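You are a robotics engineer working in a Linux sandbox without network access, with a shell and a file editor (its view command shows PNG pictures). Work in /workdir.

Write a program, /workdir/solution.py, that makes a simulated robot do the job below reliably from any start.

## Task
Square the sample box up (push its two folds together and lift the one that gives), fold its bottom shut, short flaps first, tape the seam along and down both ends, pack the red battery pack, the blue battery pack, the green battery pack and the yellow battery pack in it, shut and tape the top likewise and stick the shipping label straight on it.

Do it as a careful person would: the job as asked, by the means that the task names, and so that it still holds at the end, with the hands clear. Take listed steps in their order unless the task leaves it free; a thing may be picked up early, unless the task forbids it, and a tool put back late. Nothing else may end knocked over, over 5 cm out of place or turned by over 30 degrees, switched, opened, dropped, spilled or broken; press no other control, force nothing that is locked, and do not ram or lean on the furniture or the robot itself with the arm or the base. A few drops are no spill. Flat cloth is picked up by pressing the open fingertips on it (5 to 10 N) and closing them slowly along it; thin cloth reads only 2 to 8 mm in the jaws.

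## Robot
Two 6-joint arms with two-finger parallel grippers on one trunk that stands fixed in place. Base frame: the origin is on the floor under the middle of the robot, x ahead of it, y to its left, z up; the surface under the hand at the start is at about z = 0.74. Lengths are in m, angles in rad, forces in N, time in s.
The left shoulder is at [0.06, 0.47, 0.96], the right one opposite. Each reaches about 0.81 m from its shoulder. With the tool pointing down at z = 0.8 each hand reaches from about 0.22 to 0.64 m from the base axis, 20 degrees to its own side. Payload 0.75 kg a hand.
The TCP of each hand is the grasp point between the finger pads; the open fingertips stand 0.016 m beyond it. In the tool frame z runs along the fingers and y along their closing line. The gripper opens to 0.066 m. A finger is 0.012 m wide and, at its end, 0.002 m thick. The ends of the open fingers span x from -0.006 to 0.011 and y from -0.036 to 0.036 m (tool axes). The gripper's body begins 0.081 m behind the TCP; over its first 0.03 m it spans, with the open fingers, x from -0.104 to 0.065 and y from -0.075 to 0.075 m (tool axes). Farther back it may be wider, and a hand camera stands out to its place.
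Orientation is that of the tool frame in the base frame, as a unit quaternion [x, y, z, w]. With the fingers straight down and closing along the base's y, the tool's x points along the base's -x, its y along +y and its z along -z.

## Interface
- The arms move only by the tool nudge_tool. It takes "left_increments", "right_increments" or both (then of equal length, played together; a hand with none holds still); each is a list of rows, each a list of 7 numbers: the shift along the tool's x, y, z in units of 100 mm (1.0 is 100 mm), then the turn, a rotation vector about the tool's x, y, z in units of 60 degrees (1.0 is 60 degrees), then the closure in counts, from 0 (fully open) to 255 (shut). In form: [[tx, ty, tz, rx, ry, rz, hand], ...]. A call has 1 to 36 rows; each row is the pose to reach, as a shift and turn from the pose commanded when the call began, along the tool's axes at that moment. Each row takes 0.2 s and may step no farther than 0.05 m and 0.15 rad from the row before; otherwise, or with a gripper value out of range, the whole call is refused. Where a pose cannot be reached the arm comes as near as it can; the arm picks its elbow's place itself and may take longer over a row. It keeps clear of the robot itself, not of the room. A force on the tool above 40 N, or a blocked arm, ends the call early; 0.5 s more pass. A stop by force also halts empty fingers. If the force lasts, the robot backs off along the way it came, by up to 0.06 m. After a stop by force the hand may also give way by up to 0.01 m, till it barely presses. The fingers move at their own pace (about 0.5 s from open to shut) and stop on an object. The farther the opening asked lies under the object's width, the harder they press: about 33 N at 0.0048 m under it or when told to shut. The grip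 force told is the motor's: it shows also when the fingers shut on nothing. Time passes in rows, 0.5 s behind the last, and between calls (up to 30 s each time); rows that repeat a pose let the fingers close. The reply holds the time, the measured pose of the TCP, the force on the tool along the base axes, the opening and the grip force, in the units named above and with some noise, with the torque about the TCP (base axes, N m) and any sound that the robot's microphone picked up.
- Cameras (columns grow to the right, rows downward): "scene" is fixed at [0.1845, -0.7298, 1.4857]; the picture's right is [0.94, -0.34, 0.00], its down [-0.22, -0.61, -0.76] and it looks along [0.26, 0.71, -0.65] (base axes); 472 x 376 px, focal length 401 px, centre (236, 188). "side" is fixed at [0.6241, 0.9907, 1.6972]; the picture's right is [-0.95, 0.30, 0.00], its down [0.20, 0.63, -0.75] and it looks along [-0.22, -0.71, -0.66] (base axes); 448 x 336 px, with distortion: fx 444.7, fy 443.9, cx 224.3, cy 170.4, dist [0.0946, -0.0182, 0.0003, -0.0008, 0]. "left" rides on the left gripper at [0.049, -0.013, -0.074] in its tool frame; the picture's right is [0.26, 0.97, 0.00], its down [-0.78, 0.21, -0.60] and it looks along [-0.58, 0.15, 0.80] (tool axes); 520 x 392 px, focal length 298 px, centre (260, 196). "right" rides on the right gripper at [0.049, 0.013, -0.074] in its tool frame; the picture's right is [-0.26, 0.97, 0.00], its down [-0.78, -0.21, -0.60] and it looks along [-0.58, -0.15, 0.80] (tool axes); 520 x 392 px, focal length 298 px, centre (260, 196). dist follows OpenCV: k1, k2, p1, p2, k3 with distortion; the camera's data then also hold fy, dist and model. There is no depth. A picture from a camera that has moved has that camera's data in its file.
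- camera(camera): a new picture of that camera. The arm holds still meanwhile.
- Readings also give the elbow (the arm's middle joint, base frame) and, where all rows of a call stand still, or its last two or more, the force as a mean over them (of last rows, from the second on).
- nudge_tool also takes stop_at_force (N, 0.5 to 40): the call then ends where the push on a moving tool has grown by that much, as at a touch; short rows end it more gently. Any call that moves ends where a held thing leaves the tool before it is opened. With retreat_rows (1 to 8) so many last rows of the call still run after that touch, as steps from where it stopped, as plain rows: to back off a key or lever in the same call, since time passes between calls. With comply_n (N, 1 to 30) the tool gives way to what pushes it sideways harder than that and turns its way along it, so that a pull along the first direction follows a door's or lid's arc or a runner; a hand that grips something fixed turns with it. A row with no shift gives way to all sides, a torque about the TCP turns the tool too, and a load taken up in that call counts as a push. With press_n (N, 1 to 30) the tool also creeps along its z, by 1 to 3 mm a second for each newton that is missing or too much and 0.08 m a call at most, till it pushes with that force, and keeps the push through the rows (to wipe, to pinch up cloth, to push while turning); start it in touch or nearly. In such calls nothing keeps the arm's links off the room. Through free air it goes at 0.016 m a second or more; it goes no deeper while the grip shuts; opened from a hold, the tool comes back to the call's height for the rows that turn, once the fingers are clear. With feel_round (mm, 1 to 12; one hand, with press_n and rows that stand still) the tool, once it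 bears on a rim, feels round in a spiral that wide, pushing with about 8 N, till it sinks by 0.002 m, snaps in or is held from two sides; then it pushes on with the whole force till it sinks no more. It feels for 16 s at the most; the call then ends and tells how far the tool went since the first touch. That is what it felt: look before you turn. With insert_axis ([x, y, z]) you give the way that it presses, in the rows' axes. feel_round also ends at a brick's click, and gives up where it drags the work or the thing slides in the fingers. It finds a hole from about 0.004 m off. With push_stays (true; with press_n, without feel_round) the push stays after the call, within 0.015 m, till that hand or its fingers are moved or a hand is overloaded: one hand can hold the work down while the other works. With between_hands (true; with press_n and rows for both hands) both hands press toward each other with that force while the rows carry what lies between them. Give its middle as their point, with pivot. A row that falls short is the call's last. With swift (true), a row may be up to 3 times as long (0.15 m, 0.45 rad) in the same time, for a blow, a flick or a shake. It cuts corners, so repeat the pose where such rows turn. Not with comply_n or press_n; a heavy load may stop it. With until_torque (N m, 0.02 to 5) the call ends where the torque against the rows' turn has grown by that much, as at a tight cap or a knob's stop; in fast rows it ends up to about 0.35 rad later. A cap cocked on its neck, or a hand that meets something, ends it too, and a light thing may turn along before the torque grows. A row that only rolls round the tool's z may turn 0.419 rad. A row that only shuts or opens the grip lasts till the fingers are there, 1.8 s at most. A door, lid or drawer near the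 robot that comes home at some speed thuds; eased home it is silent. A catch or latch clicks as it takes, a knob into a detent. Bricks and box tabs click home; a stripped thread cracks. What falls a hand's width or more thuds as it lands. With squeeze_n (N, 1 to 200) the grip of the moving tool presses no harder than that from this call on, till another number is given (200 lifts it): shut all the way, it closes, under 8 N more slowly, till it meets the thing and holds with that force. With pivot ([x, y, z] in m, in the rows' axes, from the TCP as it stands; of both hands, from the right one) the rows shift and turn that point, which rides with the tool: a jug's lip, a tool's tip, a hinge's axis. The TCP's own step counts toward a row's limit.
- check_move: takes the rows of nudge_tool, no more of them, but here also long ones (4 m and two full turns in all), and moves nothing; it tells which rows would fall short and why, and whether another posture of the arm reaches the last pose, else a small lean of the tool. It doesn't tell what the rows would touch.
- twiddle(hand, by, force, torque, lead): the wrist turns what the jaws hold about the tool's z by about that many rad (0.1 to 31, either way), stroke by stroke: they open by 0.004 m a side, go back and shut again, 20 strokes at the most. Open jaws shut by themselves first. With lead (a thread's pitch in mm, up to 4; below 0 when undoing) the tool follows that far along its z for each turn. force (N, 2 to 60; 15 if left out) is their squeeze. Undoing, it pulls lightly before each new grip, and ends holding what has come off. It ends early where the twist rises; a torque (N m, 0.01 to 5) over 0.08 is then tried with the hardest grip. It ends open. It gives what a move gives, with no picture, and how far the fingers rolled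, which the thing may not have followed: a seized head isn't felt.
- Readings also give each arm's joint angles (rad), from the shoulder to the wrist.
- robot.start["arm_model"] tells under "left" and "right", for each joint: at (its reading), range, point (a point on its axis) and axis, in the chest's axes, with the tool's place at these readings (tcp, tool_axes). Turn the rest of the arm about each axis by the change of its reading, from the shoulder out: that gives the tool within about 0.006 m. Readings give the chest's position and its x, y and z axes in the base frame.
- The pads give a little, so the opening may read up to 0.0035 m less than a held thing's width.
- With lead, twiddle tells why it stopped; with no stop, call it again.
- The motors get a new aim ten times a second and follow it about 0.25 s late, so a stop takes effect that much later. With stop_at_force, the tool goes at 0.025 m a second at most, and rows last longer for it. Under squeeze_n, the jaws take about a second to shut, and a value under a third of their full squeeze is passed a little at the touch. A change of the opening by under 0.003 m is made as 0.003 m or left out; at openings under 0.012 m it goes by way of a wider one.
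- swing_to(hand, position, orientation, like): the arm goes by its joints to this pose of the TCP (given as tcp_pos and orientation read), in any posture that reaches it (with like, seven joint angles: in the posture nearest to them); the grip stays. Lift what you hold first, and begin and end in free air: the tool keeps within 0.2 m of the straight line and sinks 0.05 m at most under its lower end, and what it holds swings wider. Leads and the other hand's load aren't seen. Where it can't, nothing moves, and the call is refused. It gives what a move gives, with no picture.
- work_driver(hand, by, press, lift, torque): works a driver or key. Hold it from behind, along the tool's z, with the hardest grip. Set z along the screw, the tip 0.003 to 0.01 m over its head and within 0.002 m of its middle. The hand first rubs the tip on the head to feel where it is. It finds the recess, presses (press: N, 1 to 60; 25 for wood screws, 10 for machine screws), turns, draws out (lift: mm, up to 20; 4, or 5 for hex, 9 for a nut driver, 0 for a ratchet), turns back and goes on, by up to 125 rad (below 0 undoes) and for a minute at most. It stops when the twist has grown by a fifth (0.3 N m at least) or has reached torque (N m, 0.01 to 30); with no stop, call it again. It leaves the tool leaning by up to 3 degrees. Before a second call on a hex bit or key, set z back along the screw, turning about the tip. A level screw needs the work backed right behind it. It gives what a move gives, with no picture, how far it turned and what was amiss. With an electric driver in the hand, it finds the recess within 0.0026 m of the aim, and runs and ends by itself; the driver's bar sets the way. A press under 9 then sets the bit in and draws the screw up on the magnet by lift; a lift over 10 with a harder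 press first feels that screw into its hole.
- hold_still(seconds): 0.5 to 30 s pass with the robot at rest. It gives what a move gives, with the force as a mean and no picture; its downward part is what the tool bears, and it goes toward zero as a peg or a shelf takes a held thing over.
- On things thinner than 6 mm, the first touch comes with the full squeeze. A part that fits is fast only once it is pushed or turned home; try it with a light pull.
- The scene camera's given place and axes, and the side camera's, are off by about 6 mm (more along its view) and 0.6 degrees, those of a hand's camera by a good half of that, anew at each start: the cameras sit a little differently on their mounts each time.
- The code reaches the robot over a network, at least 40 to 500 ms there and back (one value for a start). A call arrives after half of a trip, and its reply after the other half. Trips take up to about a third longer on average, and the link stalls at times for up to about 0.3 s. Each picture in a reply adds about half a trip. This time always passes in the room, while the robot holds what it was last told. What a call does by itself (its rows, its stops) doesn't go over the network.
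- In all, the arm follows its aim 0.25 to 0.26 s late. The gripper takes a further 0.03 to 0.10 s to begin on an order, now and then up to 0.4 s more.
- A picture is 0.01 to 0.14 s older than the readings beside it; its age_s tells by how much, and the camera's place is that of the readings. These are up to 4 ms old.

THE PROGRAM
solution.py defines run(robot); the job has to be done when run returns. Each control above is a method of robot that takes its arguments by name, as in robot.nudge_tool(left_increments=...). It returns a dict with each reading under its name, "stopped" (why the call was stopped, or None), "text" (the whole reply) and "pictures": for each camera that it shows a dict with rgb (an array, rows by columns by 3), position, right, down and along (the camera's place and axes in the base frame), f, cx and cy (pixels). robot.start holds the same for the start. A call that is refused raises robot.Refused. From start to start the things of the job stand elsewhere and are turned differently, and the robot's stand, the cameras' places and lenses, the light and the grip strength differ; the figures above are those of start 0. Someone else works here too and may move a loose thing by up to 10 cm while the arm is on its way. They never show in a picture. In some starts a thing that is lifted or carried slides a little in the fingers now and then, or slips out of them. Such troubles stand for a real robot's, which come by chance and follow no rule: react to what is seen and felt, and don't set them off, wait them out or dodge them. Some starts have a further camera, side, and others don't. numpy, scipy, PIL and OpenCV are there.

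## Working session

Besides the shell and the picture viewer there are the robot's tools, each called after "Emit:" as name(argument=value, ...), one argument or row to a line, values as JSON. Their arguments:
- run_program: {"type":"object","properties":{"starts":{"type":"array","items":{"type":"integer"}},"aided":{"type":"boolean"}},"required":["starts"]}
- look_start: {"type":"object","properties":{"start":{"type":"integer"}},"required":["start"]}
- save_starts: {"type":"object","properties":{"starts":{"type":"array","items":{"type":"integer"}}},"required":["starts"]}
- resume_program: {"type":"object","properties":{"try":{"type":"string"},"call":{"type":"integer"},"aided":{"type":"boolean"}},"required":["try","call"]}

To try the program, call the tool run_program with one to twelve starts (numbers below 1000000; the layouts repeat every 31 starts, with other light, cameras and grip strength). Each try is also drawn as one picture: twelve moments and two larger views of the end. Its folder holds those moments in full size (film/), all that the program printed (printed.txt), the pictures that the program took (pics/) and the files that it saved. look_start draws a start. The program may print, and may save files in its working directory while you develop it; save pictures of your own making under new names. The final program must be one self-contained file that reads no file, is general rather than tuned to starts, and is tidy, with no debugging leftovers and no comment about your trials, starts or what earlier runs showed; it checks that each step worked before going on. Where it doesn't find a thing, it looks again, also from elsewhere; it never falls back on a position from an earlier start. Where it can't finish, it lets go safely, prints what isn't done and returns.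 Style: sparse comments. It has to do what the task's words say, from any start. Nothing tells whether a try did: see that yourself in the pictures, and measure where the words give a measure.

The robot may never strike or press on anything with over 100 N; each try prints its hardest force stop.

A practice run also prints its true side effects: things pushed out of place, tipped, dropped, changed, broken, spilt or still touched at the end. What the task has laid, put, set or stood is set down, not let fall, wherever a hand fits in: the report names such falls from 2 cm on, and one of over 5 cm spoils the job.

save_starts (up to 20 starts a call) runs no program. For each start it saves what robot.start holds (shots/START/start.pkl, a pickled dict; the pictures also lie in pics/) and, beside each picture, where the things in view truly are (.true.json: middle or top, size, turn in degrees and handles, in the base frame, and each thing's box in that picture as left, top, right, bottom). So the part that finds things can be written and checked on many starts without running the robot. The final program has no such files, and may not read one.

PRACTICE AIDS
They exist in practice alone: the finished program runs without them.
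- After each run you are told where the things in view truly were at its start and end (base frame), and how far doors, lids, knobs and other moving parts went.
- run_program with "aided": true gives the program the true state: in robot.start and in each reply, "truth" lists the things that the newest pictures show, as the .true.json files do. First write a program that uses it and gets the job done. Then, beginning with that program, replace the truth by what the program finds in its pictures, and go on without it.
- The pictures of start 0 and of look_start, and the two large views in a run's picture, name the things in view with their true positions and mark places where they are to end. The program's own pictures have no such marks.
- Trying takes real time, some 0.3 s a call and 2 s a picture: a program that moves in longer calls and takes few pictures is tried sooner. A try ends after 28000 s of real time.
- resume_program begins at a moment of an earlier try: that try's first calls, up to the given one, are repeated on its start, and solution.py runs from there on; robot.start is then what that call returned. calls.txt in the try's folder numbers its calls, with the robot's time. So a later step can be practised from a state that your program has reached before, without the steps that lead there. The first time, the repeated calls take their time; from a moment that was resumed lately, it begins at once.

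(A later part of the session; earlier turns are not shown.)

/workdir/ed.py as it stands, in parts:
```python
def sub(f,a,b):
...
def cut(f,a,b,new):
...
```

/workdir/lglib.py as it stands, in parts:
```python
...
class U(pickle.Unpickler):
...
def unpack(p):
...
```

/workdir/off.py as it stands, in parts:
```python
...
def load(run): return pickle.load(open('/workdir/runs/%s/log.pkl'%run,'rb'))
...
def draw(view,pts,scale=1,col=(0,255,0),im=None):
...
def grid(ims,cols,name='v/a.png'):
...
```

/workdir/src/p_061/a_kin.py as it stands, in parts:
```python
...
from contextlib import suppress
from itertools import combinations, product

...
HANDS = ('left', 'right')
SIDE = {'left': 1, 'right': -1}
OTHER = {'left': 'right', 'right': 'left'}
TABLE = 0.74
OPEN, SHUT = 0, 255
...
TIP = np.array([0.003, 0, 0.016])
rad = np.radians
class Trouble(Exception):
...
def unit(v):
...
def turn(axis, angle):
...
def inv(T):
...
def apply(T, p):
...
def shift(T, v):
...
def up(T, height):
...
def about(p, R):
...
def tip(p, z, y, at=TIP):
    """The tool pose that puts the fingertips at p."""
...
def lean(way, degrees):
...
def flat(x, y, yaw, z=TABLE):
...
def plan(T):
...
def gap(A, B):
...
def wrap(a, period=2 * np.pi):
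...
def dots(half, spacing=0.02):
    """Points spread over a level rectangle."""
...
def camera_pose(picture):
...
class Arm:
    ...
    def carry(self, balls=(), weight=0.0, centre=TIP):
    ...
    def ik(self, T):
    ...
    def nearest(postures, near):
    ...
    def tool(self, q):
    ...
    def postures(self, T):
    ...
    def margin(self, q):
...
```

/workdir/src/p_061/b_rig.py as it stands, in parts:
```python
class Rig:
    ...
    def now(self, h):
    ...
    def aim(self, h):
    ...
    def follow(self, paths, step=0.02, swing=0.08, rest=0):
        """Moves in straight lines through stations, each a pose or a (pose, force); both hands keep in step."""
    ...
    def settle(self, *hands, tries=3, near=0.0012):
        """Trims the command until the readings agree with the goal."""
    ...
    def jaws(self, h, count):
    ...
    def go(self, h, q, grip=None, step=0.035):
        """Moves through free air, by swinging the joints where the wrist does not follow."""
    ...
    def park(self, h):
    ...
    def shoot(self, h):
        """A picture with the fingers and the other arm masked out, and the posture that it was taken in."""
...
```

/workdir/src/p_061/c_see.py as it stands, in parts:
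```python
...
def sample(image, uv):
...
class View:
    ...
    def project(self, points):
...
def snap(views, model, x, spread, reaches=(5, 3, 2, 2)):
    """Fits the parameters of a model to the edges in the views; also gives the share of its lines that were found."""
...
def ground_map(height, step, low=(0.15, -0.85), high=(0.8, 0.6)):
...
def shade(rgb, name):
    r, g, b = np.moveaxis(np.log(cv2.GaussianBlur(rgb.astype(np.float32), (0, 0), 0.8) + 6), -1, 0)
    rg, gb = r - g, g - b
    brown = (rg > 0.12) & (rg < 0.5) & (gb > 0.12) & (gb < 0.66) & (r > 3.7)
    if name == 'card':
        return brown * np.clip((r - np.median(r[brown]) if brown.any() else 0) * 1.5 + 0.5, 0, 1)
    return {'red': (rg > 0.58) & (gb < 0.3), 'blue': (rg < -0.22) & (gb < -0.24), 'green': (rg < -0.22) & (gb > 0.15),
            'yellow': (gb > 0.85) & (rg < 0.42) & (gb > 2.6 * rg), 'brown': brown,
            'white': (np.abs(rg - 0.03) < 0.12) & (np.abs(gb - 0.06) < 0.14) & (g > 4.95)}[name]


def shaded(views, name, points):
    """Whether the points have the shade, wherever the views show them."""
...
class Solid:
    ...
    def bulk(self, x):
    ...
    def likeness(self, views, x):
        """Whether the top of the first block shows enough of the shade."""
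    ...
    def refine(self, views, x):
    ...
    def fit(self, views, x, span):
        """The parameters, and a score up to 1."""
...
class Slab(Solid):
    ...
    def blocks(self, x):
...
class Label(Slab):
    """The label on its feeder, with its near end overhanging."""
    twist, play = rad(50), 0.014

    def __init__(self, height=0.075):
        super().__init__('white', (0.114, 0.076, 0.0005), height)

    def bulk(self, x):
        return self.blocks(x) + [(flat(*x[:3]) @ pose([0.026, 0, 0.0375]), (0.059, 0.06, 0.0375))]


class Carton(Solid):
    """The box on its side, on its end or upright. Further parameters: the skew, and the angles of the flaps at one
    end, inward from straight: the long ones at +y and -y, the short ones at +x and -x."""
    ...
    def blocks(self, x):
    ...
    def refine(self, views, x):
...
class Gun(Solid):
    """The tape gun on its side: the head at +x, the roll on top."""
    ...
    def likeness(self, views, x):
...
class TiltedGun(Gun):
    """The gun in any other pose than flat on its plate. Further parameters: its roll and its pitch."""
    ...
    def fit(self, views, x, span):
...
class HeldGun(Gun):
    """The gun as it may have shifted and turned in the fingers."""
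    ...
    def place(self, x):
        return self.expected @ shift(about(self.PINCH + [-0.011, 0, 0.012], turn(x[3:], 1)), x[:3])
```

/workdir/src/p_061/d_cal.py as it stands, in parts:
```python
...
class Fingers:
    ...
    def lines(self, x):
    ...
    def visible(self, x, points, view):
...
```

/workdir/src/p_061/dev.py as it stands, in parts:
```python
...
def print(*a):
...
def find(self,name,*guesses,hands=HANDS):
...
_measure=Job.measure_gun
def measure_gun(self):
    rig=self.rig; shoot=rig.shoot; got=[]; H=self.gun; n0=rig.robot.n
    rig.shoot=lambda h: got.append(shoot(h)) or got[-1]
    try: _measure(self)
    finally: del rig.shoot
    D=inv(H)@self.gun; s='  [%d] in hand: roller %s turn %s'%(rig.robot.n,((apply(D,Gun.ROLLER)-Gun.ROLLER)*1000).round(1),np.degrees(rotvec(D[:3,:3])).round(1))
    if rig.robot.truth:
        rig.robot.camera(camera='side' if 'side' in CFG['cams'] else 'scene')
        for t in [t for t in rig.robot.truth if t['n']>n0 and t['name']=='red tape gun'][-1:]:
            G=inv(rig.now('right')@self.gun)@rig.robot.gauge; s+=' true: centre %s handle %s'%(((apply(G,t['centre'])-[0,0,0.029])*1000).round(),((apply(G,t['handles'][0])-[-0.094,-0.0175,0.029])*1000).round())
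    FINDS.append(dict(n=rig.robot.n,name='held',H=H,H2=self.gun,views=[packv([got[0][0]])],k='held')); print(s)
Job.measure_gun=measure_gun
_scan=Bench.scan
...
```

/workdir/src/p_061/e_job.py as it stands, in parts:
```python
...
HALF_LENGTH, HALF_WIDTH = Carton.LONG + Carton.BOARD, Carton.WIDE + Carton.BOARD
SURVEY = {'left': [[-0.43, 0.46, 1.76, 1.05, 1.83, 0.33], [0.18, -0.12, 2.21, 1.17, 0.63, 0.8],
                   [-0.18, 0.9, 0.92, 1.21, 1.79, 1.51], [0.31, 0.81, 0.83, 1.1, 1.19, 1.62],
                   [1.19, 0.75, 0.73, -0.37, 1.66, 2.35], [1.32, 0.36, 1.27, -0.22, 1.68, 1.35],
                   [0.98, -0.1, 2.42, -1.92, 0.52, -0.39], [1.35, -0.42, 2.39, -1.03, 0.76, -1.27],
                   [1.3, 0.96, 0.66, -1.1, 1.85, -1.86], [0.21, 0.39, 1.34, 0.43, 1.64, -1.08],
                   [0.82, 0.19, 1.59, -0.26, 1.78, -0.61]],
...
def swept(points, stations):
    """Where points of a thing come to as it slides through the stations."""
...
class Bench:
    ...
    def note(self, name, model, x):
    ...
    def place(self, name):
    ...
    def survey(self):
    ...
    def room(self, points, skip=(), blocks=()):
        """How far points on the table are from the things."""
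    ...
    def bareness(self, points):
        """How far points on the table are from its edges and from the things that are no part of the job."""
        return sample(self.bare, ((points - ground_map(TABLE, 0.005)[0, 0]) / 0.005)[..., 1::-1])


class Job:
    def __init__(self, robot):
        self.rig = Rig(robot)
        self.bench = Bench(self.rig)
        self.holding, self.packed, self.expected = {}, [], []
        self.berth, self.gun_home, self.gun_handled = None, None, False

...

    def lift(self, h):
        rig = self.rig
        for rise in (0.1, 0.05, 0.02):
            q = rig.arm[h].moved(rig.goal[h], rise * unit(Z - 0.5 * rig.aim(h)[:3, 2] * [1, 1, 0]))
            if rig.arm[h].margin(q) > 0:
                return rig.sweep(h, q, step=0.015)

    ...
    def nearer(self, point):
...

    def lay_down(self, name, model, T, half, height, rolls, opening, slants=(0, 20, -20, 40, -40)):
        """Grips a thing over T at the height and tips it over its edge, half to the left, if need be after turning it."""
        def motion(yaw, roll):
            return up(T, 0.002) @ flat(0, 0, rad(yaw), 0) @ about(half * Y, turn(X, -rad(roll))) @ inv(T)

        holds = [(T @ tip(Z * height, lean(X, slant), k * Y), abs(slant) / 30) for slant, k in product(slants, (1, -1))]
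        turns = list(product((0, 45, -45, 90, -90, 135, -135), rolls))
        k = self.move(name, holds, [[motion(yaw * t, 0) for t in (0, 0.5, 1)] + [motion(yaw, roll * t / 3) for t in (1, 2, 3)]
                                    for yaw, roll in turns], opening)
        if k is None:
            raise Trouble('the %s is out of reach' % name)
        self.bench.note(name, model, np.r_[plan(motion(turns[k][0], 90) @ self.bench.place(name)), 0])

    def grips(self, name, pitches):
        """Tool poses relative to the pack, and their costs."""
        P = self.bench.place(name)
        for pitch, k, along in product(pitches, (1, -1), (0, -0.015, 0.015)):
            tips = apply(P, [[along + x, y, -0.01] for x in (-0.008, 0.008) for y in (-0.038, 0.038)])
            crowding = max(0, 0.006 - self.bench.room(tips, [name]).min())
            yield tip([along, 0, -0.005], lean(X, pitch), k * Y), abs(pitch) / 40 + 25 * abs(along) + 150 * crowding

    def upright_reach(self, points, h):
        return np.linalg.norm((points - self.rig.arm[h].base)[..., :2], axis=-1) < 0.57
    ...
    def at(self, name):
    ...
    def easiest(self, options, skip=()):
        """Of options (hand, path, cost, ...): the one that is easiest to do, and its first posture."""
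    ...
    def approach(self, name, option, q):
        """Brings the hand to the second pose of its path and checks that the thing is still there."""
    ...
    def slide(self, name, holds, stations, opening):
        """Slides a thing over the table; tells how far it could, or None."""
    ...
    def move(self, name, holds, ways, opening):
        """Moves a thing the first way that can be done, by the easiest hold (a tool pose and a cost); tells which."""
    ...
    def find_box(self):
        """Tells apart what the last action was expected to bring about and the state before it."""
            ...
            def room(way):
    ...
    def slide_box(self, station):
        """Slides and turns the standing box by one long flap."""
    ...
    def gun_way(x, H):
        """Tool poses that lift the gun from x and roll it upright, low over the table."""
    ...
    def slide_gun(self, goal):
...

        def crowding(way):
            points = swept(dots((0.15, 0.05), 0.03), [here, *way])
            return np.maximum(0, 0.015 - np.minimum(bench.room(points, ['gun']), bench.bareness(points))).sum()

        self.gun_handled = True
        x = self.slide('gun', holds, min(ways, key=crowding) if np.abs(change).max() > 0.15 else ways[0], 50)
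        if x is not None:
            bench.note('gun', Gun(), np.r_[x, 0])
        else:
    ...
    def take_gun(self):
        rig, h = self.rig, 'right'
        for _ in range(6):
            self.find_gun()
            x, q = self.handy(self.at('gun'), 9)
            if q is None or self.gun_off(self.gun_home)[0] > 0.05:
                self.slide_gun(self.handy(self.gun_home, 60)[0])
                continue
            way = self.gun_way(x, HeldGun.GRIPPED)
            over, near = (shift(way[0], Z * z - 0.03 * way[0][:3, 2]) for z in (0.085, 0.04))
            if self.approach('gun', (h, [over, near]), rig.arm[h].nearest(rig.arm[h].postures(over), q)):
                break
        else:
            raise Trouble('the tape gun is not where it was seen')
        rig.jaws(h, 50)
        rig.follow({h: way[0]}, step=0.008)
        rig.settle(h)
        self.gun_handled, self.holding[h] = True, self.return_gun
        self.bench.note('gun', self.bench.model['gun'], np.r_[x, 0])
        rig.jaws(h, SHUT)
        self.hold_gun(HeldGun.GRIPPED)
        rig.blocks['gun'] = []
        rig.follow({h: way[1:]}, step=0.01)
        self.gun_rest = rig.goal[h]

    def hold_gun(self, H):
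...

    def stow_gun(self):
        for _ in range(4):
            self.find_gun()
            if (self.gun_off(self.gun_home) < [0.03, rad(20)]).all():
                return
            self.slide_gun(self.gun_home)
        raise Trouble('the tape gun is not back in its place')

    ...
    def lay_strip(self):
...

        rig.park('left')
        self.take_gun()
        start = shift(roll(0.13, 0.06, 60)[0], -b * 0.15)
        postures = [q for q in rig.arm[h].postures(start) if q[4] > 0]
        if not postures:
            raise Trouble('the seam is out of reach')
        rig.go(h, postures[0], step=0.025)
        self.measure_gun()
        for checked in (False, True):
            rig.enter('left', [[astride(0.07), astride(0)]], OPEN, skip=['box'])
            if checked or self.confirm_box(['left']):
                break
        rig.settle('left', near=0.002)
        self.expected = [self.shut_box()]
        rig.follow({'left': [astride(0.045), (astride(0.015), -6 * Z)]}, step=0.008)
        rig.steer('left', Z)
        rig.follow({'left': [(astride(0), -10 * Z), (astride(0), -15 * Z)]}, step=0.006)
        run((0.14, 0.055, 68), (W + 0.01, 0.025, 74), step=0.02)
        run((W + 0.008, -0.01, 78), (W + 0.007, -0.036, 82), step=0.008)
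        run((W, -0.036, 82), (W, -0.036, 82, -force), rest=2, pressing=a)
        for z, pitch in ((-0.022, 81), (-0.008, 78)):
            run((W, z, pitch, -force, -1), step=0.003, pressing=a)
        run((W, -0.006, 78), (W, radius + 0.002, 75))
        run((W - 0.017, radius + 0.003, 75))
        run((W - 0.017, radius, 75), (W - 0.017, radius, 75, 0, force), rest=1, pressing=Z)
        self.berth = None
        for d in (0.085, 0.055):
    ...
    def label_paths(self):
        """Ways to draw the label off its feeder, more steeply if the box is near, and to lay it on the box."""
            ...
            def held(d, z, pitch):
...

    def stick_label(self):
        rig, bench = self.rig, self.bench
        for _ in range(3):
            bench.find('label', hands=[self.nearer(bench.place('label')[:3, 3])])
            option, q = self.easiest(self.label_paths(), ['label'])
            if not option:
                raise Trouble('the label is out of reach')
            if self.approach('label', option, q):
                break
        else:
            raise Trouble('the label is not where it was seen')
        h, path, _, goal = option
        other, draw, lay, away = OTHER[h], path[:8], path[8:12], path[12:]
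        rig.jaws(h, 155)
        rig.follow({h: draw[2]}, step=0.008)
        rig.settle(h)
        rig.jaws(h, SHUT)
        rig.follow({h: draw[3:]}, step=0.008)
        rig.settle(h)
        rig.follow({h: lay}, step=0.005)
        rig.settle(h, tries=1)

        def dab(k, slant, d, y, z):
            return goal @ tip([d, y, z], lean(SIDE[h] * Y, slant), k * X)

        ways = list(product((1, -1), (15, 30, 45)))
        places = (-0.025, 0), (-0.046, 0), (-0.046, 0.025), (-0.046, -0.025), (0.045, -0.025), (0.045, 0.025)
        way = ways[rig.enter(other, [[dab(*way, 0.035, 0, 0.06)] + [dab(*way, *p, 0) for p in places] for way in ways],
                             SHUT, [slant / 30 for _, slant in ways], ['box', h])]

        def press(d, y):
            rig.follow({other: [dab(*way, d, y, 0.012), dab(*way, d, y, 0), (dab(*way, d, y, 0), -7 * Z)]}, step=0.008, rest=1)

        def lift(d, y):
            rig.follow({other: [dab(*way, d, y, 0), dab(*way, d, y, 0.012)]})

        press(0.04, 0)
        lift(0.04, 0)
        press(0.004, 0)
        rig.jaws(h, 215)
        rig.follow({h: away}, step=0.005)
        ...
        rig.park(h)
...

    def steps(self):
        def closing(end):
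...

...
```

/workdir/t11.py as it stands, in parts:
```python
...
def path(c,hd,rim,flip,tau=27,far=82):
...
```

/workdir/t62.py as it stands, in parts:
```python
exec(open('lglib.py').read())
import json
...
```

```bash
cd /workdir; sed -n 95,250p p/a_kin.py; grep -n "def calibrate" -A42 p/d_cal.py
```

```text
    return np.array([T[0, 3], T[1, 3], np.arctan2(T[1, 0], T[0, 0])])


def blend(A, B, t):
    w = rotvec(A[:3, :3].T @ B[:3, :3])
    return pose(A[:3, 3] * (1 - t) + B[:3, 3] * t, A[:3, :3] @ turn(w, t))


def gap(A, B):
    return np.array([np.linalg.norm(A[:3, 3] - B[:3, 3]), np.linalg.norm(rotvec(A[:3, :3].T @ B[:3, :3]))])


def wrap(a, period=2 * np.pi):
    return (a + period / 2) % period - period / 2


def dots(half, spacing=0.02):
    """Points spread over a level rectangle."""
    return np.array(list(product(*[np.linspace(-w, w, int(2 * w / spacing) + 2) for w in half[:2]], [0])))


def outside(block, points):
    """Signed distance of points from a block, given as its pose and half sizes."""
    d = np.abs(apply(inv(block[0]), points)) - block[1]
    return np.linalg.norm(np.maximum(d, 0), axis=-1) + np.minimum(d.max(-1), 0)


def camera_pose(picture):
    return pose(picture['position'], frame(picture['along'], picture['down']))


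FLIP = pose([0, 0, 0], turn(Z, np.pi))


# ---------------------------------------------------------------- arms

class Arm:
    """Waist, shoulder, elbow and a spherical wrist, with joint offsets, base error and the camera's place."""
    UPPER, CRANK, FORE, HAND = 0.30594, 0.1974, 0.30, 0.1998
    LOW = np.array([-3.054, -1.815, 0.32, -3.054, -1.832, -3.054])
    HIGH = np.array([3.054, 1.2217, 3.106, 3.054, 2.199, 3.054])
    STIFFNESS = np.array([72.0, 330, 220, 60, 65, 15])
    SAG = np.array([0, 0.0235, 0.025, 0.094, 0.07, 0])
    DRAG = np.array([0.0045, 0.0018, 0.006, 0.003, 0.0025, 0.005])
    LOADED_DRAG = np.array([0, 0.015, 0.007, 0.02, 0, 0])
    FINGER = np.array([[0.003, 0.002, 0.009, 0.007], [0.003, 0.007, -0.016, 0.015], [0.003, 0.012, -0.046, 0.022]])
    BODY = np.array([[0, -0.055, -0.087, 0.023], [0, 0.055, -0.087, 0.023], [0, 0, -0.095, 0.035],
                     [0.046, 0, -0.092, 0.025], [-0.05, 0, -0.11, 0.024], [-0.083, 0, -0.115, 0.023],
                     [0, 0, -0.14, 0.04], [0, 0, -0.2, 0.045]])

    def __init__(self, hand):
        self.sign = -SIDE[hand]
        self.base = np.array([0.06, 0.47 * SIDE[hand], 0.96])
        self.offsets, self.mount, self.eye = np.zeros(6), np.eye(4), np.eye(4)
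        self.point, self.free = TIP, 1
        self.carry()

    def carry(self, balls=(), weight=0.0, centre=TIP):
        self.cargo, self.weight, self.centre = np.reshape(balls, (-1, 4)), weight, centre

    def frames(self, q):
        q, s = q.T, self.sign
        R1 = turn(Z, s * q[0])
        elbow = self.base + (R1 @ turn(Y, q[1] + self.CRANK))[..., 2] * self.UPPER
        R3 = R1 @ turn(Y, q[1] + q[2])
        R4 = R3 @ turn(Z, s * q[3])
        return elbow, elbow + R3[..., 2] * self.FORE, R1, R3, R4, R4 @ turn(Y, q[4]) @ turn(Z, s * q[5])

    def fk(self, q):
        _, wrist, *_, R = self.frames(q)
        return pose(wrist + R[:, 2] * self.HAND, R)

    def joints(self, q):
        elbow, wrist, R1, R3, R4, R6 = self.frames(q)
        s = self.sign
        return (np.array([self.base, self.base, elbow, wrist, wrist, wrist]),
                np.array([s * Z, R1[:, 1], R1[:, 1], s * R3[:, 2], R4[:, 1], s * R6[:, 2]]))

    def levers(self, q, point):
        """How a point on the tool moves with each joint."""
        points, axes = self.joints(q)
        return np.cross(axes, apply(self.fk(q), point) - points)

    def ik(self, T):
        s = self.sign
        w = T[:3, 3] - T[:3, 2] * self.HAND - self.base
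        d = np.linalg.norm(w)
        if not 0.05 < d < self.UPPER + self.FORE - 1e-4:
            return []
        a = np.arccos((d * d + self.UPPER ** 2 - self.FORE ** 2) / (2 * d * self.UPPER))
        b = np.arccos((d * d + self.FORE ** 2 - self.UPPER ** 2) / (2 * d * self.FORE))
        yaw, slope = np.arctan2(w[1], w[0]), np.arctan2(np.hypot(w[0], w[1]), w[2])
        shoulder = slope - a - self.CRANK
        M = (turn(Z, yaw) @ turn(Y, slope + b)).T @ T[:3, :3]
        bend = np.arccos(np.clip(M[2, 2], -1, 1))
        return [np.array([s * yaw, shoulder, slope + b - shoulder, s * np.arctan2(k * M[1, 2], k * M[0, 2]),
                          k * bend, s * np.arctan2(k * M[2, 1], -k * M[2, 0])]) for k in (1, -1)]

    @staticmethod
    def nearest(postures, near):
        found = [near + wrap(q - near) for q in postures]
        return min(found, key=lambda q: np.abs(q - near).sum(), default=None)

    def tool(self, q):
        return self.mount @ self.fk(q + self.offsets)

    def postures(self, T):
        return [wrap(q - self.offsets) for q in self.ik(inv(self.mount) @ T)]

    def margin(self, q):
        return min((q - self.LOW).min(), (self.HIGH - q).min())

    def track(self, q, poses):
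        """The postures that lead from q through the poses, or None."""
        out = []
        for T in poses:
            q = self.nearest(self.postures(T), q)
            if q is None or self.margin(q) < 0:
                return None
            out.append(q)
        return np.array(out)

    def moved(self, q, by):
        """The posture with the fingertips moved and the wrist's joints left as they are."""
        q = q.copy()
        goal = apply(self.tool(q), TIP) + by
        for _ in range(6):
            q[:3] += np.linalg.solve(self.levers(q + self.offsets, TIP)[:3].T, goal - apply(self.tool(q), TIP))
        return q

    def lead(self, q, heading, force):
        """How far the command must lie ahead of the soft joints, for weight, friction and a force to be exerted."""
        points, axes = self.joints(q)
        weight = self.levers(q, -0.11 * Z)[:, 2]
        for mass, k in ((0.6, 2), (0.4, 3)):
            weight[:k] += mass * np.cross(axes, points[k] - points)[:k, 2]
        torque = self.levers(q, self.point) @ force + self.levers(q, self.centre)[:, 2] * self.weight
        return weight * self.SAG + heading * (self.DRAG + np.abs(weight) * self.LOADED_DRAG) + torque / self.STIFFNESS

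    def balls(self, Q, width, fingers=True):
        """Centres and radii of balls that cover the arm and its load, for each posture."""
        elbow, wrist, *_, R = self.frames(np.atleast_2d(Q) + self.offsets)
        finger = self.FINGER + [0, width / 2, 0, 0]
        hand = np.vstack([finger, finger * [1, -1, 1, 1], self.cargo, self.BODY]) if fingers else self.BODY
        t = np.linspace(0, 0.8, 5)[:, None]
        centres = np.concatenate([wrist[:, None] + (hand[:, :3] + Z * self.HAND) @ R.transpose(0, 2, 1),
                                  elbow[:, None] + (wrist - elbow)[:, None] * t], 1)
        return apply(self.mount, centres), np.r_[hand[:, 3], np.full(5, 0.042)]

    def own_room(self, Q):
        """How far the load is from the arm's own shoulder and upper arm, for each posture."""
        elbow, wrist, *_, R = self.frames(np.atleast_2d(Q) + self.offsets)
        load = wrist[:, None] + (self.cargo[:, :3] + Z * self.HAND) @ R.transpose(0, 2, 1)
        limb = self.base + (elbow - self.base)[:, None] * np.linspace(-0.2, 1, 7)[:, None]
        d = np.linalg.norm(load[:, :, None] - limb[:, None], axis=-1).min(-1) - self.cargo[:, 3] - 0.09
        return d.min(1, initial=1)
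77:def calibrate(arms, shots):
78-    """Fits joint offsets, base errors and camera places to shots, each (hand, posture, view)."""
79-    spread = np.r_[0.003, 0.01, 0.01, 0.04, 0.02, 0.04, np.repeat([0.005, 0.008], 3), Fingers.SPREAD]
80-    views = [view for *_, view in shots]
81-    x, outlines = np.zeros((2, 18)), []
82-    for k, h in enumerate(HANDS):
83-        fingers, own = Fingers(arms[h].eye), [v for hand, _, v in shots if hand == h]
84-        view = View(dict(own[0].picture, rgb=np.mean([v.rgb for v in own], 0)), fingers.eye)
85-        x[k, 12:] = snap([view], fingers, np.zeros(6), Fingers.SPREAD, (30, 20, 10, 5, 3, 2))[0]
86-        outlines.append((fingers, view, *view.edges(*fingers.lines(x[k, 12:]), 2)))
87-        arms[h].free = fingers.free(View(view.picture, fingers.camera(x[k, 12:])))
88-        for v in own:
89-            v.free *= arms[h].free
90-
91-    def adopt(x):
92-        for h, p, (fingers, *_) in zip(HANDS, x.reshape(2, 18), outlines):
93-            arm = arms[h]
94-            arm.offsets, arm.eye = p[:6], fingers.camera(p[12:])
95-            arm.mount = shift(about(arm.base, turn(p[9:12], 1)), p[6:9])
96-        for h, q, view in shots:
97-            view.place = arms[h].tool(q) @ arms[h].eye
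98-
99-    adopt(x)
100-    seen = feature_tracks(views)
101-    if len(seen) < 300:
102-        raise Trouble('the pictures show too little to calibrate the arms')
103-    point, shot = seen[:, :2].astype(int).T
104-    slopes = np.c_[(seen[:, 2:] - views[0].middle) / views[0].f, np.ones(len(seen))]
105-
106-    def misses(x, weight):
107-        adopt(x)
108-        C = np.array([v.place for v in views])[shot]
109-        ray = unit(np.einsum('nij,nj->ni', C[:, :3, :3], slopes))
110-        across = (np.eye(3) - ray[:, :, None] * ray[:, None]) * weight[:, None, None]
111-        A, b = np.zeros((point[-1] + 1, 3, 3)) + 1e-6 * np.eye(3), np.zeros((point[-1] + 1, 3, 1))
112-        np.add.at(A, point, across)
113-        np.add.at(b, point, across @ C[:, :3, 3:])
114-        p = np.einsum('nji,nj->ni', C[:, :3, :3], np.linalg.solve(A, b)[point, :, 0] - C[:, :3, 3])
115-        return (p[:, :2] / np.maximum(p[:, 2:], 0.1) - slopes[:, :2]) * views[0].f
116-
117-    def residuals(x, weight):
118-        rims = [((v.project(fingers.lines(p[12:])[0]) - uv) * n).sum(1) * w
119-                for p, (fingers, v, uv, n, w) in zip(x.reshape(2, 18), outlines)]
```

```bash
cd /workdir; cat > rec.py <<'E'
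exec(open('lglib.py').read())
import json
class PP(pickle.Pickler):
    def persistent_id(self,o): return o.__name__ if isinstance(o,type) and globals().get(o.__name__) is o else None
def pic(run,n):
    f=[f for f in glob.glob('runs/%s/pics/%03d_*.json'%(run,n)) if f.endswith(('left.json','right.json'))][0]
    j=json.load(open(f)); j['rgb']=cv2.imread(f.replace('json','png'))[...,::-1].copy(); return f.split('_')[-1][:-5],j
def pics(run): return sorted({int(f.split('/')[-1].split('_')[0]) for f in glob.glob('runs/%s/pics/*t.json'%run)}-{0})
def cview(job,run,n,near=None):
    h,j=pic(run,n); arm=job.rig.arm[h]; Q=arm.ik(camera_pose(j)@inv(job.rig.lens[h]))
    q=arm.nearest(Q,near) if near is not None else min(Q,key=lambda q:abs(q[3])*0.3+9*(arm.margin(q)<0))
    v=View(j,arm.tool(q)@arm.eye); v.free*=arm.free; v.h,v.q=h,q; return v
def rebuild(run):
    f='runs/%s/rec.pkl'%run
    if os.path.exists(f): return U(open(f,'rb')).load()
    class Bot: start=pickle.load(open('shots/%s/start.pkl'%run.split('start')[1],'rb'))
    job=Job(Bot()); shots=[]
    for n in pics(run)[:22]:
        h,j=pic(run,n); arm=job.rig.arm[h]; Q=arm.ik(camera_pose(j)@inv(job.rig.lens[h]))
        d,q=min(((np.abs(arm.nearest(Q,np.array(s))-s).max(),arm.nearest(Q,np.array(s))) for s in SURVEY[h]),key=lambda e:e[0])
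        if d<0.1: shots.append((h,q,View(j,arm.tool(q)@arm.eye)))
    job.bench.scan=lambda:shots; job.bench.survey(); del job.bench.scan; job.rig.robot=None; job.rig.last=None
    PP(open(f,'wb')).dump(job); return job
E
cat > t64.py <<'E'
exec(open('rec.py').read())
run='061_start129'; job=rebuild(run); print({n:job.at(n).round(3) for n in job.bench.at})
ims=[]
for ns in ((983,),(986,989),(992,)):
    V=[cview(job,run,n) for n in ns]; m=TiltedGun(); t=time.time(); x,s=m.fit(V,np.array([0.58,-0.45,0,0,0,0]),0.3); print(ns,x[:2].round(3),np.degrees(x[[2,4,5]]).round(),round(x[3],3),round(s,2),round(m.likeness(V,x),2),time.time()-t)
    x,s=m.refine(V,np.r_[0.597,-0.487,rad(58),0,rad([-90,-21])]); print('   true',x[:2].round(3),np.degrees(x[[2,4,5]]).round(),round(x[3],3),round(s,2),round(m.likeness(V,x),2))
    for v in V: P,_=m.lines(x); ims.append(draw(v,P[m.visible(x,P,v)],1.2))
grid(ims,2)
E
python3 t64.py
```

```text
{'box': array([ 0.476, -0.158, -1.708]), 'gun': array([ 0.471, -0.453, -0.039]), 'label': array([0.595, 0.118, 0.023]), 'red': array([ 0.349,  0.109, -0.201]), 'blue': array([ 0.334,  0.229, -1.556]), 'green': array([ 0.469,  0.12 , -1.326]), 'yellow': array([ 0.495,  0.24 , -0.078])}
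(983,) [ 0.593 -0.477] [59. 93. -7.] -0.003 0.6 1.0 9.152671337127686
   true [ 0.594 -0.477] [ 60. -89. -22.] -0.002 0.5 1.0
(986, 989) [ 0.593 -0.484] [ 57.  89. -10.] -0.012 0.45 1.0 12.158066034317017
   true [ 0.591 -0.488] [ 58. -92. -22.] -0.001 0.16 0.28
(992,) [ 0.63  -0.499] [ 50. 176.  -1.] -0.001 0.5 1.0 9.59388780593872
   true [ 0.593 -0.489] [ 59. -89. -21.] -0.003 0.32 0.47
```

View /workdir/v/a.png

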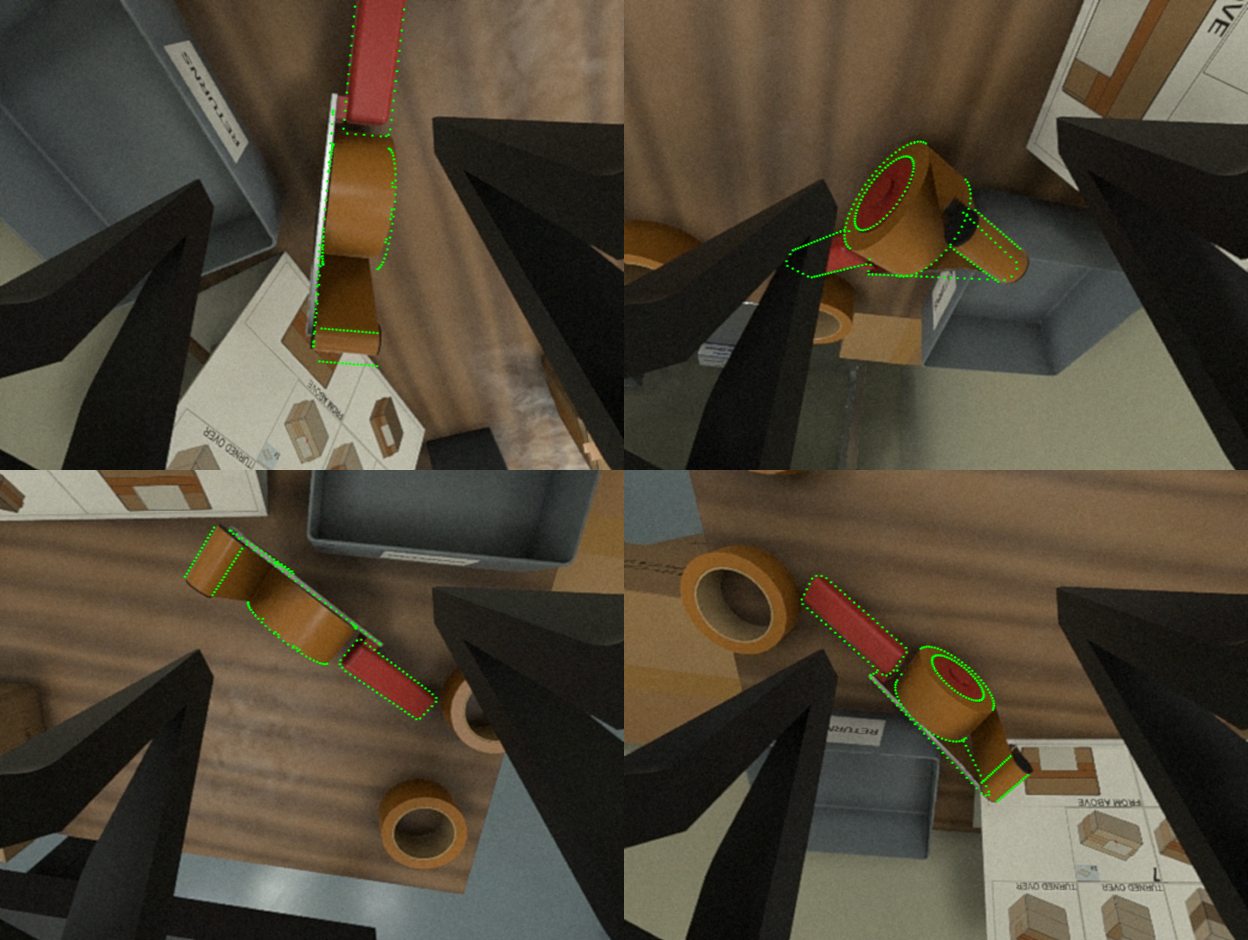

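```bash
cd /workdir; cat > t64.py <<'E'
exec(open('rec.py').read())
run='061_start129'; job=rebuild(run); m=TiltedGun(); x=np.r_[0.592,-0.488,rad(58),-0.002,rad([-91,-21.5])]; T=m.place(x)
for n in (986,992,989):
    v=cview(job,run,n); r,g,b=np.moveaxis(np.log(cv2.GaussianBlur(v.rgb.astype(np.float32),(0,0),0.8)+6),-1,0)
    for nm,P in (('hub',m.ROLL+0.026*Z+dots((0.02,0.02),0.01)),('ring',m.ROLL+0.024*Z+np.array([turn(Z,a)@X*0.046 for a in np.arange(0,6.2,0.3)])),('handle',m.HANDLE[0][:3,3]+dots((0.04,0.004),0.01))):
        uv=v.project(apply(T,P)); print(n,nm,[np.percentile(sample(c,uv),[10,50,90]).round(2) for c in (r-g,g-b,r)])
for n in (962,959):
    v=cview(job,run,n); x,s=m.fit([v],np.array([0.6,-0.33,0,0,0,0]),0.3); print(n,x[:2].round(3),np.degrees(x[[2,4,5]]).round(),round(x[3],3),round(s,2))
E
python3 t64.py
```

```text
986 hub [array([1.06, 1.1 , 1.17]), array([0.29, 0.34, 0.41]), array([4.46, 4.57, 4.63])]
986 ring [array([0.42, 0.44, 0.48]), array([0.93, 1.02, 1.11]), array([4.35, 4.57, 4.63])]
986 handle [array([-0.02,  0.37,  0.98]), array([0.14, 0.2 , 0.24]), array([3.44, 3.78, 4.98])]
992 hub [array([1.04, 1.07, 1.13]), array([0.24, 0.32, 0.39]), array([4.61, 4.7 , 4.76])]
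992 ring [array([0.43, 0.44, 0.55]), array([0.8 , 1.01, 1.06]), array([4.57, 4.69, 4.74])]
992 handle [array([0.92, 0.95, 0.98]), array([0.15, 0.18, 0.21]), array([4.9 , 4.93, 4.94])]
989 hub [array([0.33, 0.38, 0.39]), array([0.52, 0.63, 0.72]), array([4.95, 4.99, 5.02])]
989 ring [array([0.37, 0.4 , 0.44]), array([0.58, 0.89, 1.  ]), array([4.48, 4.89, 5.  ])]
989 handle [array([0.93, 0.99, 1.02]), array([0.16, 0.18, 0.21]), array([4.89, 4.96, 5.  ])]
962 [ 0.555 -0.31 ] [ 73. 178.  -2.] -0.001 0.59
959 [ 0.557 -0.309] [ 73. 180.  -5.] -0.008 0.73
```

```bash
cd /workdir; cat > t65.py <<'E'
exec(open('rec.py').read())
def test(tag,v):
    m=HeldGun(HeldGun.GRIPPED)
    x,sh=snap([v],m,np.zeros(6),m.spread,(25,15,8,5,3))
    fits=[snap([v],m,np.array([a,0,b,0,c,0]),m.spread,(15,8,5,3,3)) for a,b,c in product((-0.01,0,0.01,0.02,0.03),(-0.025,-0.017,-0.008,0,0.008),(-0.15,0.05,0.25))]
    y,s2=max(fits,key=lambda f:f[1]); F=lambda x,sh:'%s %.1f %.2f'%((x[[0,2]]*1000).round(),np.degrees(x[4]),sh)
    print(tag,F(x,sh),'|',F(y,s2))
for run,ns in (('061_start130',(398,)),('061_start134',(535,957,1064,1158)),('061_start129',(381,812)),('061_start128',(568,903))):
    job=rebuild(run)
    for n in ns: v=View(pic(run,n)[1],job.rig.arm['right'].eye); test('%s %d'%(run,n),v)
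for d in sorted(glob.glob('runs/054_start*')):
    run=d[5:]
    for f in [f for f in ld(run)[1] if f['name']=='held'][:2]: test('%s %d'%(run,f['n']),unpack(f['views'][0][0]))
E
python3 t65.py
```

```text
061_start130 398 [0. 1.] 4.3 0.42 | [  2. -29.] 5.2 0.72
061_start134 535 [-5. -2.] 0.7 0.67 | [-6. -3.] -0.3 0.62
061_start134 957 [-5. -3.] 5.2 0.54 | [ 9. -8.] 6.1 0.65
061_start134 1064 [ 2. -1.] 0.9 0.62 | [ 2. -1.] 1.0 0.62
061_start134 1158 [-5. -1.] 2.5 0.62 | [-2.  8.] 15.0 0.61
061_start129 381 [-1.  0.] 0.6 0.71 | [-1.  0.] 0.7 0.71
061_start129 812 [-1.  0.] 0.1 0.73 | [-1.  0.] 0.2 0.73
061_start128 568 [-2.  0.] 0.9 0.77 | [-2. -0.] 1.0 0.80
061_start128 903 [-3.  0.] -0.0 0.65 | [-7. -0.] -10.8 0.67
054_start13 354 [-0.  0.] 3.3 0.64 | [-0. -0.] 3.7 0.74
054_start13 712 [-2. -1.] 1.6 0.70 | [-1. -2.] 2.3 0.72
054_start18 400 [ 1. -3.] 1.6 0.67 | [-0. -4.] -1.4 0.70
054_start18 761 [ 0. -2.] 1.0 0.64 | [ 0. -2.] 1.2 0.63
054_start24 360 [-2.  1.] 3.1 0.66 | [-2.  1.] 3.6 0.64
054_start24 716 [-2.  1.] 3.1 0.62 | [-0.  0.] 7.4 0.73
054_start29 462 [ 1. -2.] 4.4 0.60 | [ 1. -2.] 4.5 0.61
054_start29 819 [ 3. -1.] 3.2 0.56 | [ 3. -1.] 3.6 0.60
054_start38 414 [-2.  1.] 0.1 0.65 | [-3.  1.] -0.8 0.67
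054_start38 783 [2. 1.] 1.4 0.63 | [2. 1.] 1.6 0.67
054_start41 553 [-1. -1.] 3.4 0.53 | [-5.  1.] -4.7 0.65
054_start41 914 [-2. -1.] 1.7 0.64 | [-2. -1.] 2.0 0.72
054_start43 397 [ 0. -2.] 3.4 0.78 | [ 1. -2.] 4.4 0.80
054_start43 777 [ 0. -2.] 4.7 0.84 | [ 0. -2.] 4.8 0.86
054_start54 373 [-2. -3.] 1.7 0.65 | [-3. -4.] -1.6 0.66
054_start54 744 [ 1. -2.] 1.2 0.52 | [ 2. -3.] 1.9 0.70
```

```bash
cd /workdir; cat > e.py <<'E'
from ed import *
sub('c_see.py',"'red': (rg > 0.58) & (gb < 0.3), 'blue': (rg < -0.22) & (gb < -0.24), 'green': (rg < -0.22) & (gb > 0.15),\n            'yellow': (gb > 0.85) & (rg < 0.42) & (gb > 2.6 * rg), 'brown': brown,",
 "'red': (rg > 0.58) & (gb < np.maximum(0.3, 0.42 * rg)), 'blue': (rg < -0.22) & (gb < -0.24), 'brown': brown,\n            'green': (rg < -0.22) & (gb > 0.15), 'yellow': (gb > 0.85) & (rg < 0.42) & (gb > 2.6 * rg),")
sub('c_see.py',"""        return self.expected @ shift(about(self.PINCH + [-0.011, 0, 0.012], turn(x[3:], 1)), x[:3])
""","""        return self.expected @ shift(about(self.PINCH + [-0.011, 0, 0.012], turn(x[3:], 1)), x[:3])

    def measure(self, view):
        x, share = snap([view], self, np.zeros(6), self.spread, (25, 15, 8, 5, 3))
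        slides = product((-0.01, 0, 0.01, 0.02, 0.03), (-0.025, -0.017, -0.008, 0), (0.05, 0.25)) if share < 0.5 else []
        fits = [snap([view], self, [a, 0, b, 0, angle, 0], self.spread, (15, 8, 5, 3, 3)) for a, b, angle in slides]
        return max([(x, share + 0.18)] + fits, key=lambda fit: fit[1])[0]
""")
sub('c_see.py',"""    twist, play = rad(50), 0.014

    def __init__(self, height=0.075):
        super().__init__('white', (0.114, 0.076, 0.0005), height)
""","""    twist, play = rad(50), 0.014

    def __init__(self, height=0.075):
        super().__init__('white', (0.114, 0.076, 0.0005), height)

    def likeness(self, views, x):
        \"\"\"A larger sheet is white beyond its edges, too.\"\"\"
        around = dots(self.half + 0.008, 0.008)
        white = shaded(views, 'white', apply(self.place(x), around[(np.abs(around) > self.half + 0.007).any(1)]))
        return super().likeness(views, x) * np.interp(white.sum() / (len(white) + 1), [0.25, 0.45], [1, 0])
""")
sub('e_job.py',"""        return sample(self.bare, ((points - ground_map(TABLE, 0.005)[0, 0]) / 0.005)[..., 1::-1])
""","""        return sample(self.bare, ((points - ground_map(TABLE, 0.005)[0, 0]) / 0.005)[..., 1::-1])

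    def crowding(self, name, points):
        return np.maximum(0, 0.015 - np.minimum(self.room(points, [name]), self.bareness(points))).mean()
""")
cut('e_job.py',"        self.holding, self.packed","    def lift(self, h):",'''        self.packed, self.expected, self.berth = [], [], None
        self.gun, self.gun_home, self.gun_handled, self.label_goal = None, None, False, None

    def attempt(self, action, *args):
        for count in range(6):
            try:
                if count and 'box' in self.bench.at:
                    self.find_box()
                    if self.berth is not None:
                        self.slide_box(self.berth)
                return action(*args)
            except (Trouble, ValueError, ArithmeticError, IndexError, cv2.error) as trouble:
                print('trouble:', trouble)
                self.recover()
        raise Trouble('all attempts have failed')

    def recover(self):
        """Sets down what is held and takes the hands away."""
        for h in HANDS:
            self.rig.arm[h].point = TIP
            with suppress(Trouble):
                self.lift(h)
        for h in HANDS * 2:
            with suppress(Trouble):
                if h == 'right' and self.gun is not None:
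                    self.return_gun()
                self.rig.park(h)

''')
cut('e_job.py',"    def lay_down(self","    def grips(self",'''    def lay_down(self, name, model, T, half, height, rolls, opening, slants=(0, 20, -20, 40, -40)):
        """Grips a thing over T at the height, slides it to where there is room and tips it over its edge, half to the left."""
        bench, inward = self.bench, unit([0.42 - T[0, 3], np.clip(T[1, 3], -0.35, 0.2) - T[1, 3], 0])
        body = apply(flat(*self.at(name)), dots(np.array([0.9, 0.35]) * model.radius))

        def motion(x, roll=0):
            return up(flat(*(plan(T) + x)), 0.002) @ about(half * Y, turn(X, -rad(roll))) @ inv(T)

        def cost(x):
            points = [apply(motion(x * t), body + T[:3, 1] * y) for t, y in ((0.3, 0), (0.6, 0), (1, 0), (1, half + 0.05))]
            return 300 * bench.crowding(name, np.vstack(points + points[-1:])) + 0.15 * abs(x[2]) + np.hypot(*x[:2])

        shifts = sorted((d * inward + Z * rad(yaw) for d, yaw in product((0, 0.07, 0.14), range(-135, 136, 45))), key=cost)
        ways = list(product(shifts, rolls))
        holds = [(T @ tip(Z * height, lean(X, slant), k * Y), abs(slant) / 30) for slant, k in product(slants, (1, -1))]
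        k = self.move(name, holds, [[motion(x * t) for t in (0, 0.5, 1)] + [motion(x, roll * t / 3) for t in (1, 2, 3)]
                                    for x, roll in ways], opening)
        if k is None:
            raise Trouble('the %s is out of reach' % name)
        bench.note(name, model, np.r_[plan(motion(ways[k][0], 90) @ bench.place(name)), 0])

''')
sub('e_job.py',"""
        def crowding(way):
            points = swept(dots((0.15, 0.05), 0.03), [here, *way])
            return np.maximum(0, 0.015 - np.minimum(bench.room(points, ['gun']), bench.bareness(points))).sum()

        self.gun_handled = True
        x = self.slide('gun', holds, min(ways, key=crowding) if np.abs(change).max() > 0.15 else ways[0], 50)
""","""        if np.abs(change).max() > 0.15:
            ways.sort(key=lambda way: bench.crowding('gun', swept(dots((0.15, 0.05), 0.03), [here, *way])))
        self.gun_handled = True
        x = self.slide('gun', holds, ways[0], 50)
""")
sub('e_job.py',"        self.gun_handled, self.holding[h] = True, self.return_gun\n","        self.gun_handled, self.gun, self.gun_rest = True, HeldGun.GRIPPED, q\n")
cut('e_job.py',"    def measure_gun(self):","    def stow_gun(self):",'''    def measure_gun(self, least):
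        """Takes note if it has slid in the fingers by more than the least. Tells whether it is still well held."""
        view = self.rig.shoot('right')[0]
        view.place = self.rig.arm['right'].eye
        model = HeldGun(self.gun)
        x = model.measure(view)
        self.hold_gun(model.place(x * (np.linalg.norm(x[:3]) > least)))
        return np.linalg.norm(apply(self.gun - HeldGun.GRIPPED, HeldGun.PINCH)) < 0.012

    def return_gun(self):
        rig, h = self.rig, 'right'
        arm, over = rig.arm[h], self.gun_way(self.at('gun'), self.gun)[-1]
        if rig.width[h] > 0.012 and gap(rig.aim(h), over)[0] > 0.2:
            rig.go(h, arm.nearest(arm.postures(over), self.gun_rest), step=0.025)
        if rig.width[h] > 0.012:
            with suppress(Trouble):  # it may touch down early
                self.measure_gun(0.007)
                way = self.gun_way(self.at('gun'), self.gun)
                rig.follow({h: way[-2:0:-1]}, step=0.01)
                rig.settle(h)
                rig.follow({h: way[0]}, step=0.004, rest=1)
        self.bench.note('gun', Gun(), np.r_[apply(rig.now(h), self.gun[:3, 3])[:2], self.at('gun')[2], 0])
        self.gun, arm.point = None, TIP
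        arm.carry()
        rig.jaws(h, 50)
        rig.follow({h: shift(rig.aim(h), 0.085 * Z - 0.03 * rig.aim(h)[:3, 2])})

''')
sub('e_job.py',"""        self.measure_gun()
        for checked""","""        if not self.measure_gun(0):
            raise Trouble('the tape gun has slid in the fingers')
        for checked""")
sub('e_job.py',"""        run((0.14, 0.055, 68), (W + 0.01, 0.025, 74), step=0.02)
""","""        run((0.14, 0.055, 68), (W + 0.01, 0.025, 74), step=0.02)
        if not self.measure_gun(0.007):
            raise Trouble('the tape gun has slid in the fingers')
""")
cut('e_job.py',"    def stick_label(self):","    def steps(self):",'''    def stick_label(self):
        """A label that has left the fingers early is rubbed down where it lies, if that is on the box."""
        if self.label_goal is None or not self.label_on_box():
            self.lay_label()
        else:
            self.rub_label(*self.over_label(self.bench.place('label'), HANDS))
        if not self.label_on_box():
            raise Trouble('the label is not on the box')
        if abs(wrap(self.at('label')[2] - self.at('box')[2], np.pi / 2)) > rad(10):
            print('the label is not straight')

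    def label_on_box(self):
        goal, on_feeder = self.label_goal
        self.rig.blocks['feeder'] = Label().bulk(on_feeder)
        on_box = Label(goal[2, 3] - TABLE), np.r_[plan(goal), 0]
        self.bench.find('label', on_box, (Label(), on_feeder), hands=[self.nearer(goal[:3, 3])])
        if np.hypot(*(self.at('label') - self.at('box'))[:2]) > 0.11:
            del self.rig.blocks['feeder']
        return 'feeder' in self.rig.blocks

    def lay_label(self):
        rig, bench = self.rig, self.bench
        for _ in range(3):
            bench.find('label', (Label(), bench.at['label']), hands=[self.nearer(bench.place('label')[:3, 3])])
            option, q = self.easiest(self.label_paths(), ['label'])
            if not option:
                raise Trouble('the label is out of reach')
            if self.approach('label', option, q):
                break
        else:
            raise Trouble('the label is not where it was seen')
        h, path, _, goal = option
        draw, lay, away = path[:8], path[8:12], path[12:]
        rig.jaws(h, 155)
        rig.follow({h: draw[2]}, step=0.008)
        rig.settle(h)
        rig.jaws(h, SHUT)
        self.label_goal = goal, bench.at['label']
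        rig.follow({h: draw[3:]}, step=0.008)
        rig.settle(h)
        rig.follow({h: lay}, step=0.005)
        rig.settle(h, tries=1)
        other, dab = self.over_label(goal, [OTHER[h]])
        self.press_label(other, dab, 0.04, 0)
        self.press_label(other, dab, 0.004, 0, stay=True)
        rig.jaws(h, 215)
        rig.follow({h: away}, step=0.005)
        rig.follow({other: [dab(0.004, 0, 0), dab(0.004, 0, 0.012), dab(0.035, 0, 0.02)]})
        rig.park(h)
        self.rub_label(other, dab)

    def over_label(self, L, hands):
        """Brings shut fingers over the label at L; gives the hand, and its pose for a place on the label."""
        def dab(h, k, slant, d, y, z):
            return L @ tip([d, y, z], lean(-SIDE[h] * np.sign(L[0, 0]) * Y, slant), k * X)

        options = [(way[0], [dab(*way, 0.035, 0, 0.06)] + [dab(*way, *p, 0) for p in RUBBED], way[2] / 30, way)
                   for way in product(hands, (1, -1), (15, 30, 45))]
        option, q = self.easiest(options, ['box'] + ['label'] * ('feeder' in self.rig.blocks))
        if not option:
            raise Trouble('the label is out of reach')
        self.rig.go(option[0], q, SHUT)
        return option[0], partial(dab, *option[3])

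    def press_label(self, h, dab, d, y, stay=False):
        self.rig.follow({h: [dab(d, y, 0.012), dab(d, y, 0), (dab(d, y, 0), -7 * Z)]}, step=0.008, rest=1)
        if not stay:
            self.rig.follow({h: [dab(d, y, 0), dab(d, y, 0.012)]})

    def rub_label(self, h, dab):
        for d, y in RUBBED:
            self.press_label(h, dab, d, y)
        self.rig.follow({h: dab(0.035, 0, 0.07)})
        self.rig.park(h)

''')
sub('e_job.py',"SURVEY = {","RUBBED = (-0.02, 0), (-0.046, 0), (-0.046, 0.025), (-0.046, -0.025), (0.045, -0.025), (0.045, 0.025), (0.02, 0)\nSURVEY = {")
sub('a_kin.py',"from itertools","from functools import partial\nfrom itertools")
sub('dev.py',"def measure_gun(self):","def measure_gun(self,least):")
sub('dev.py',"    try: _measure(self)\n","    try: ok=_measure(self,least)\n")
sub('dev.py',"k='held')); print(s)\n","k='held')); m=HeldGun(H); x,sh=snap([got[0][0]],m,np.zeros(6),m.spread,(25,15,8,5,3)); print(s,'share %.2f'%sh,(x[[0,2]]*1000).round(),ok); return ok\n")
E
python3 e.py; sed -i 's/Job.measure_gun=lambda[^;]*/Job.measure_gun=lambda *a:True/' dry.py; grep -o "Job.measure_gun=.*" dry.py; grep -n "holding" p/*.py; grep -n "def cut" -A8 ed.py; python3 t64.py | head -0; python3 dry.py 6 10 | cut -c1-200
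```

```text
Job.measure_gun=lambda *a:True
3:def cut(f,a,b,new):
4-    f='/workdir/p/'+f; s=open(f).read(); i=s.index(a); j=s.index(b,i+1) if b else len(s); open(f,'w').write(s[:i]+new+s[j:])
#### layout 6
  packs [('r', 0.58, -0.26, -90, 1), ('b', 0.31, 0.26, 0, 2), ('g', 0.59, -0.37, 30, 1), ('y', 0.31, 0.26, 0, 1)]
  24 s cpu, 1037 s robot, box [ 0.365 -0.015  0.035]
#### layout 10
  packs [('r', 0.3, 0.23, 0, 4), ('b', 0.3, 0.23, 0, 3), ('g', 0.3, 0.23, 0, 2), ('y', 0.3, 0.23, 0, 1)]
   tip upright 1 dy -0.06
  25 s cpu, 1112 s robot, box [0.365 0.015 0.035]Exception ignored on flushing sys.stdout:
BrokenPipeError: [Errno 32] Broken pipe
```

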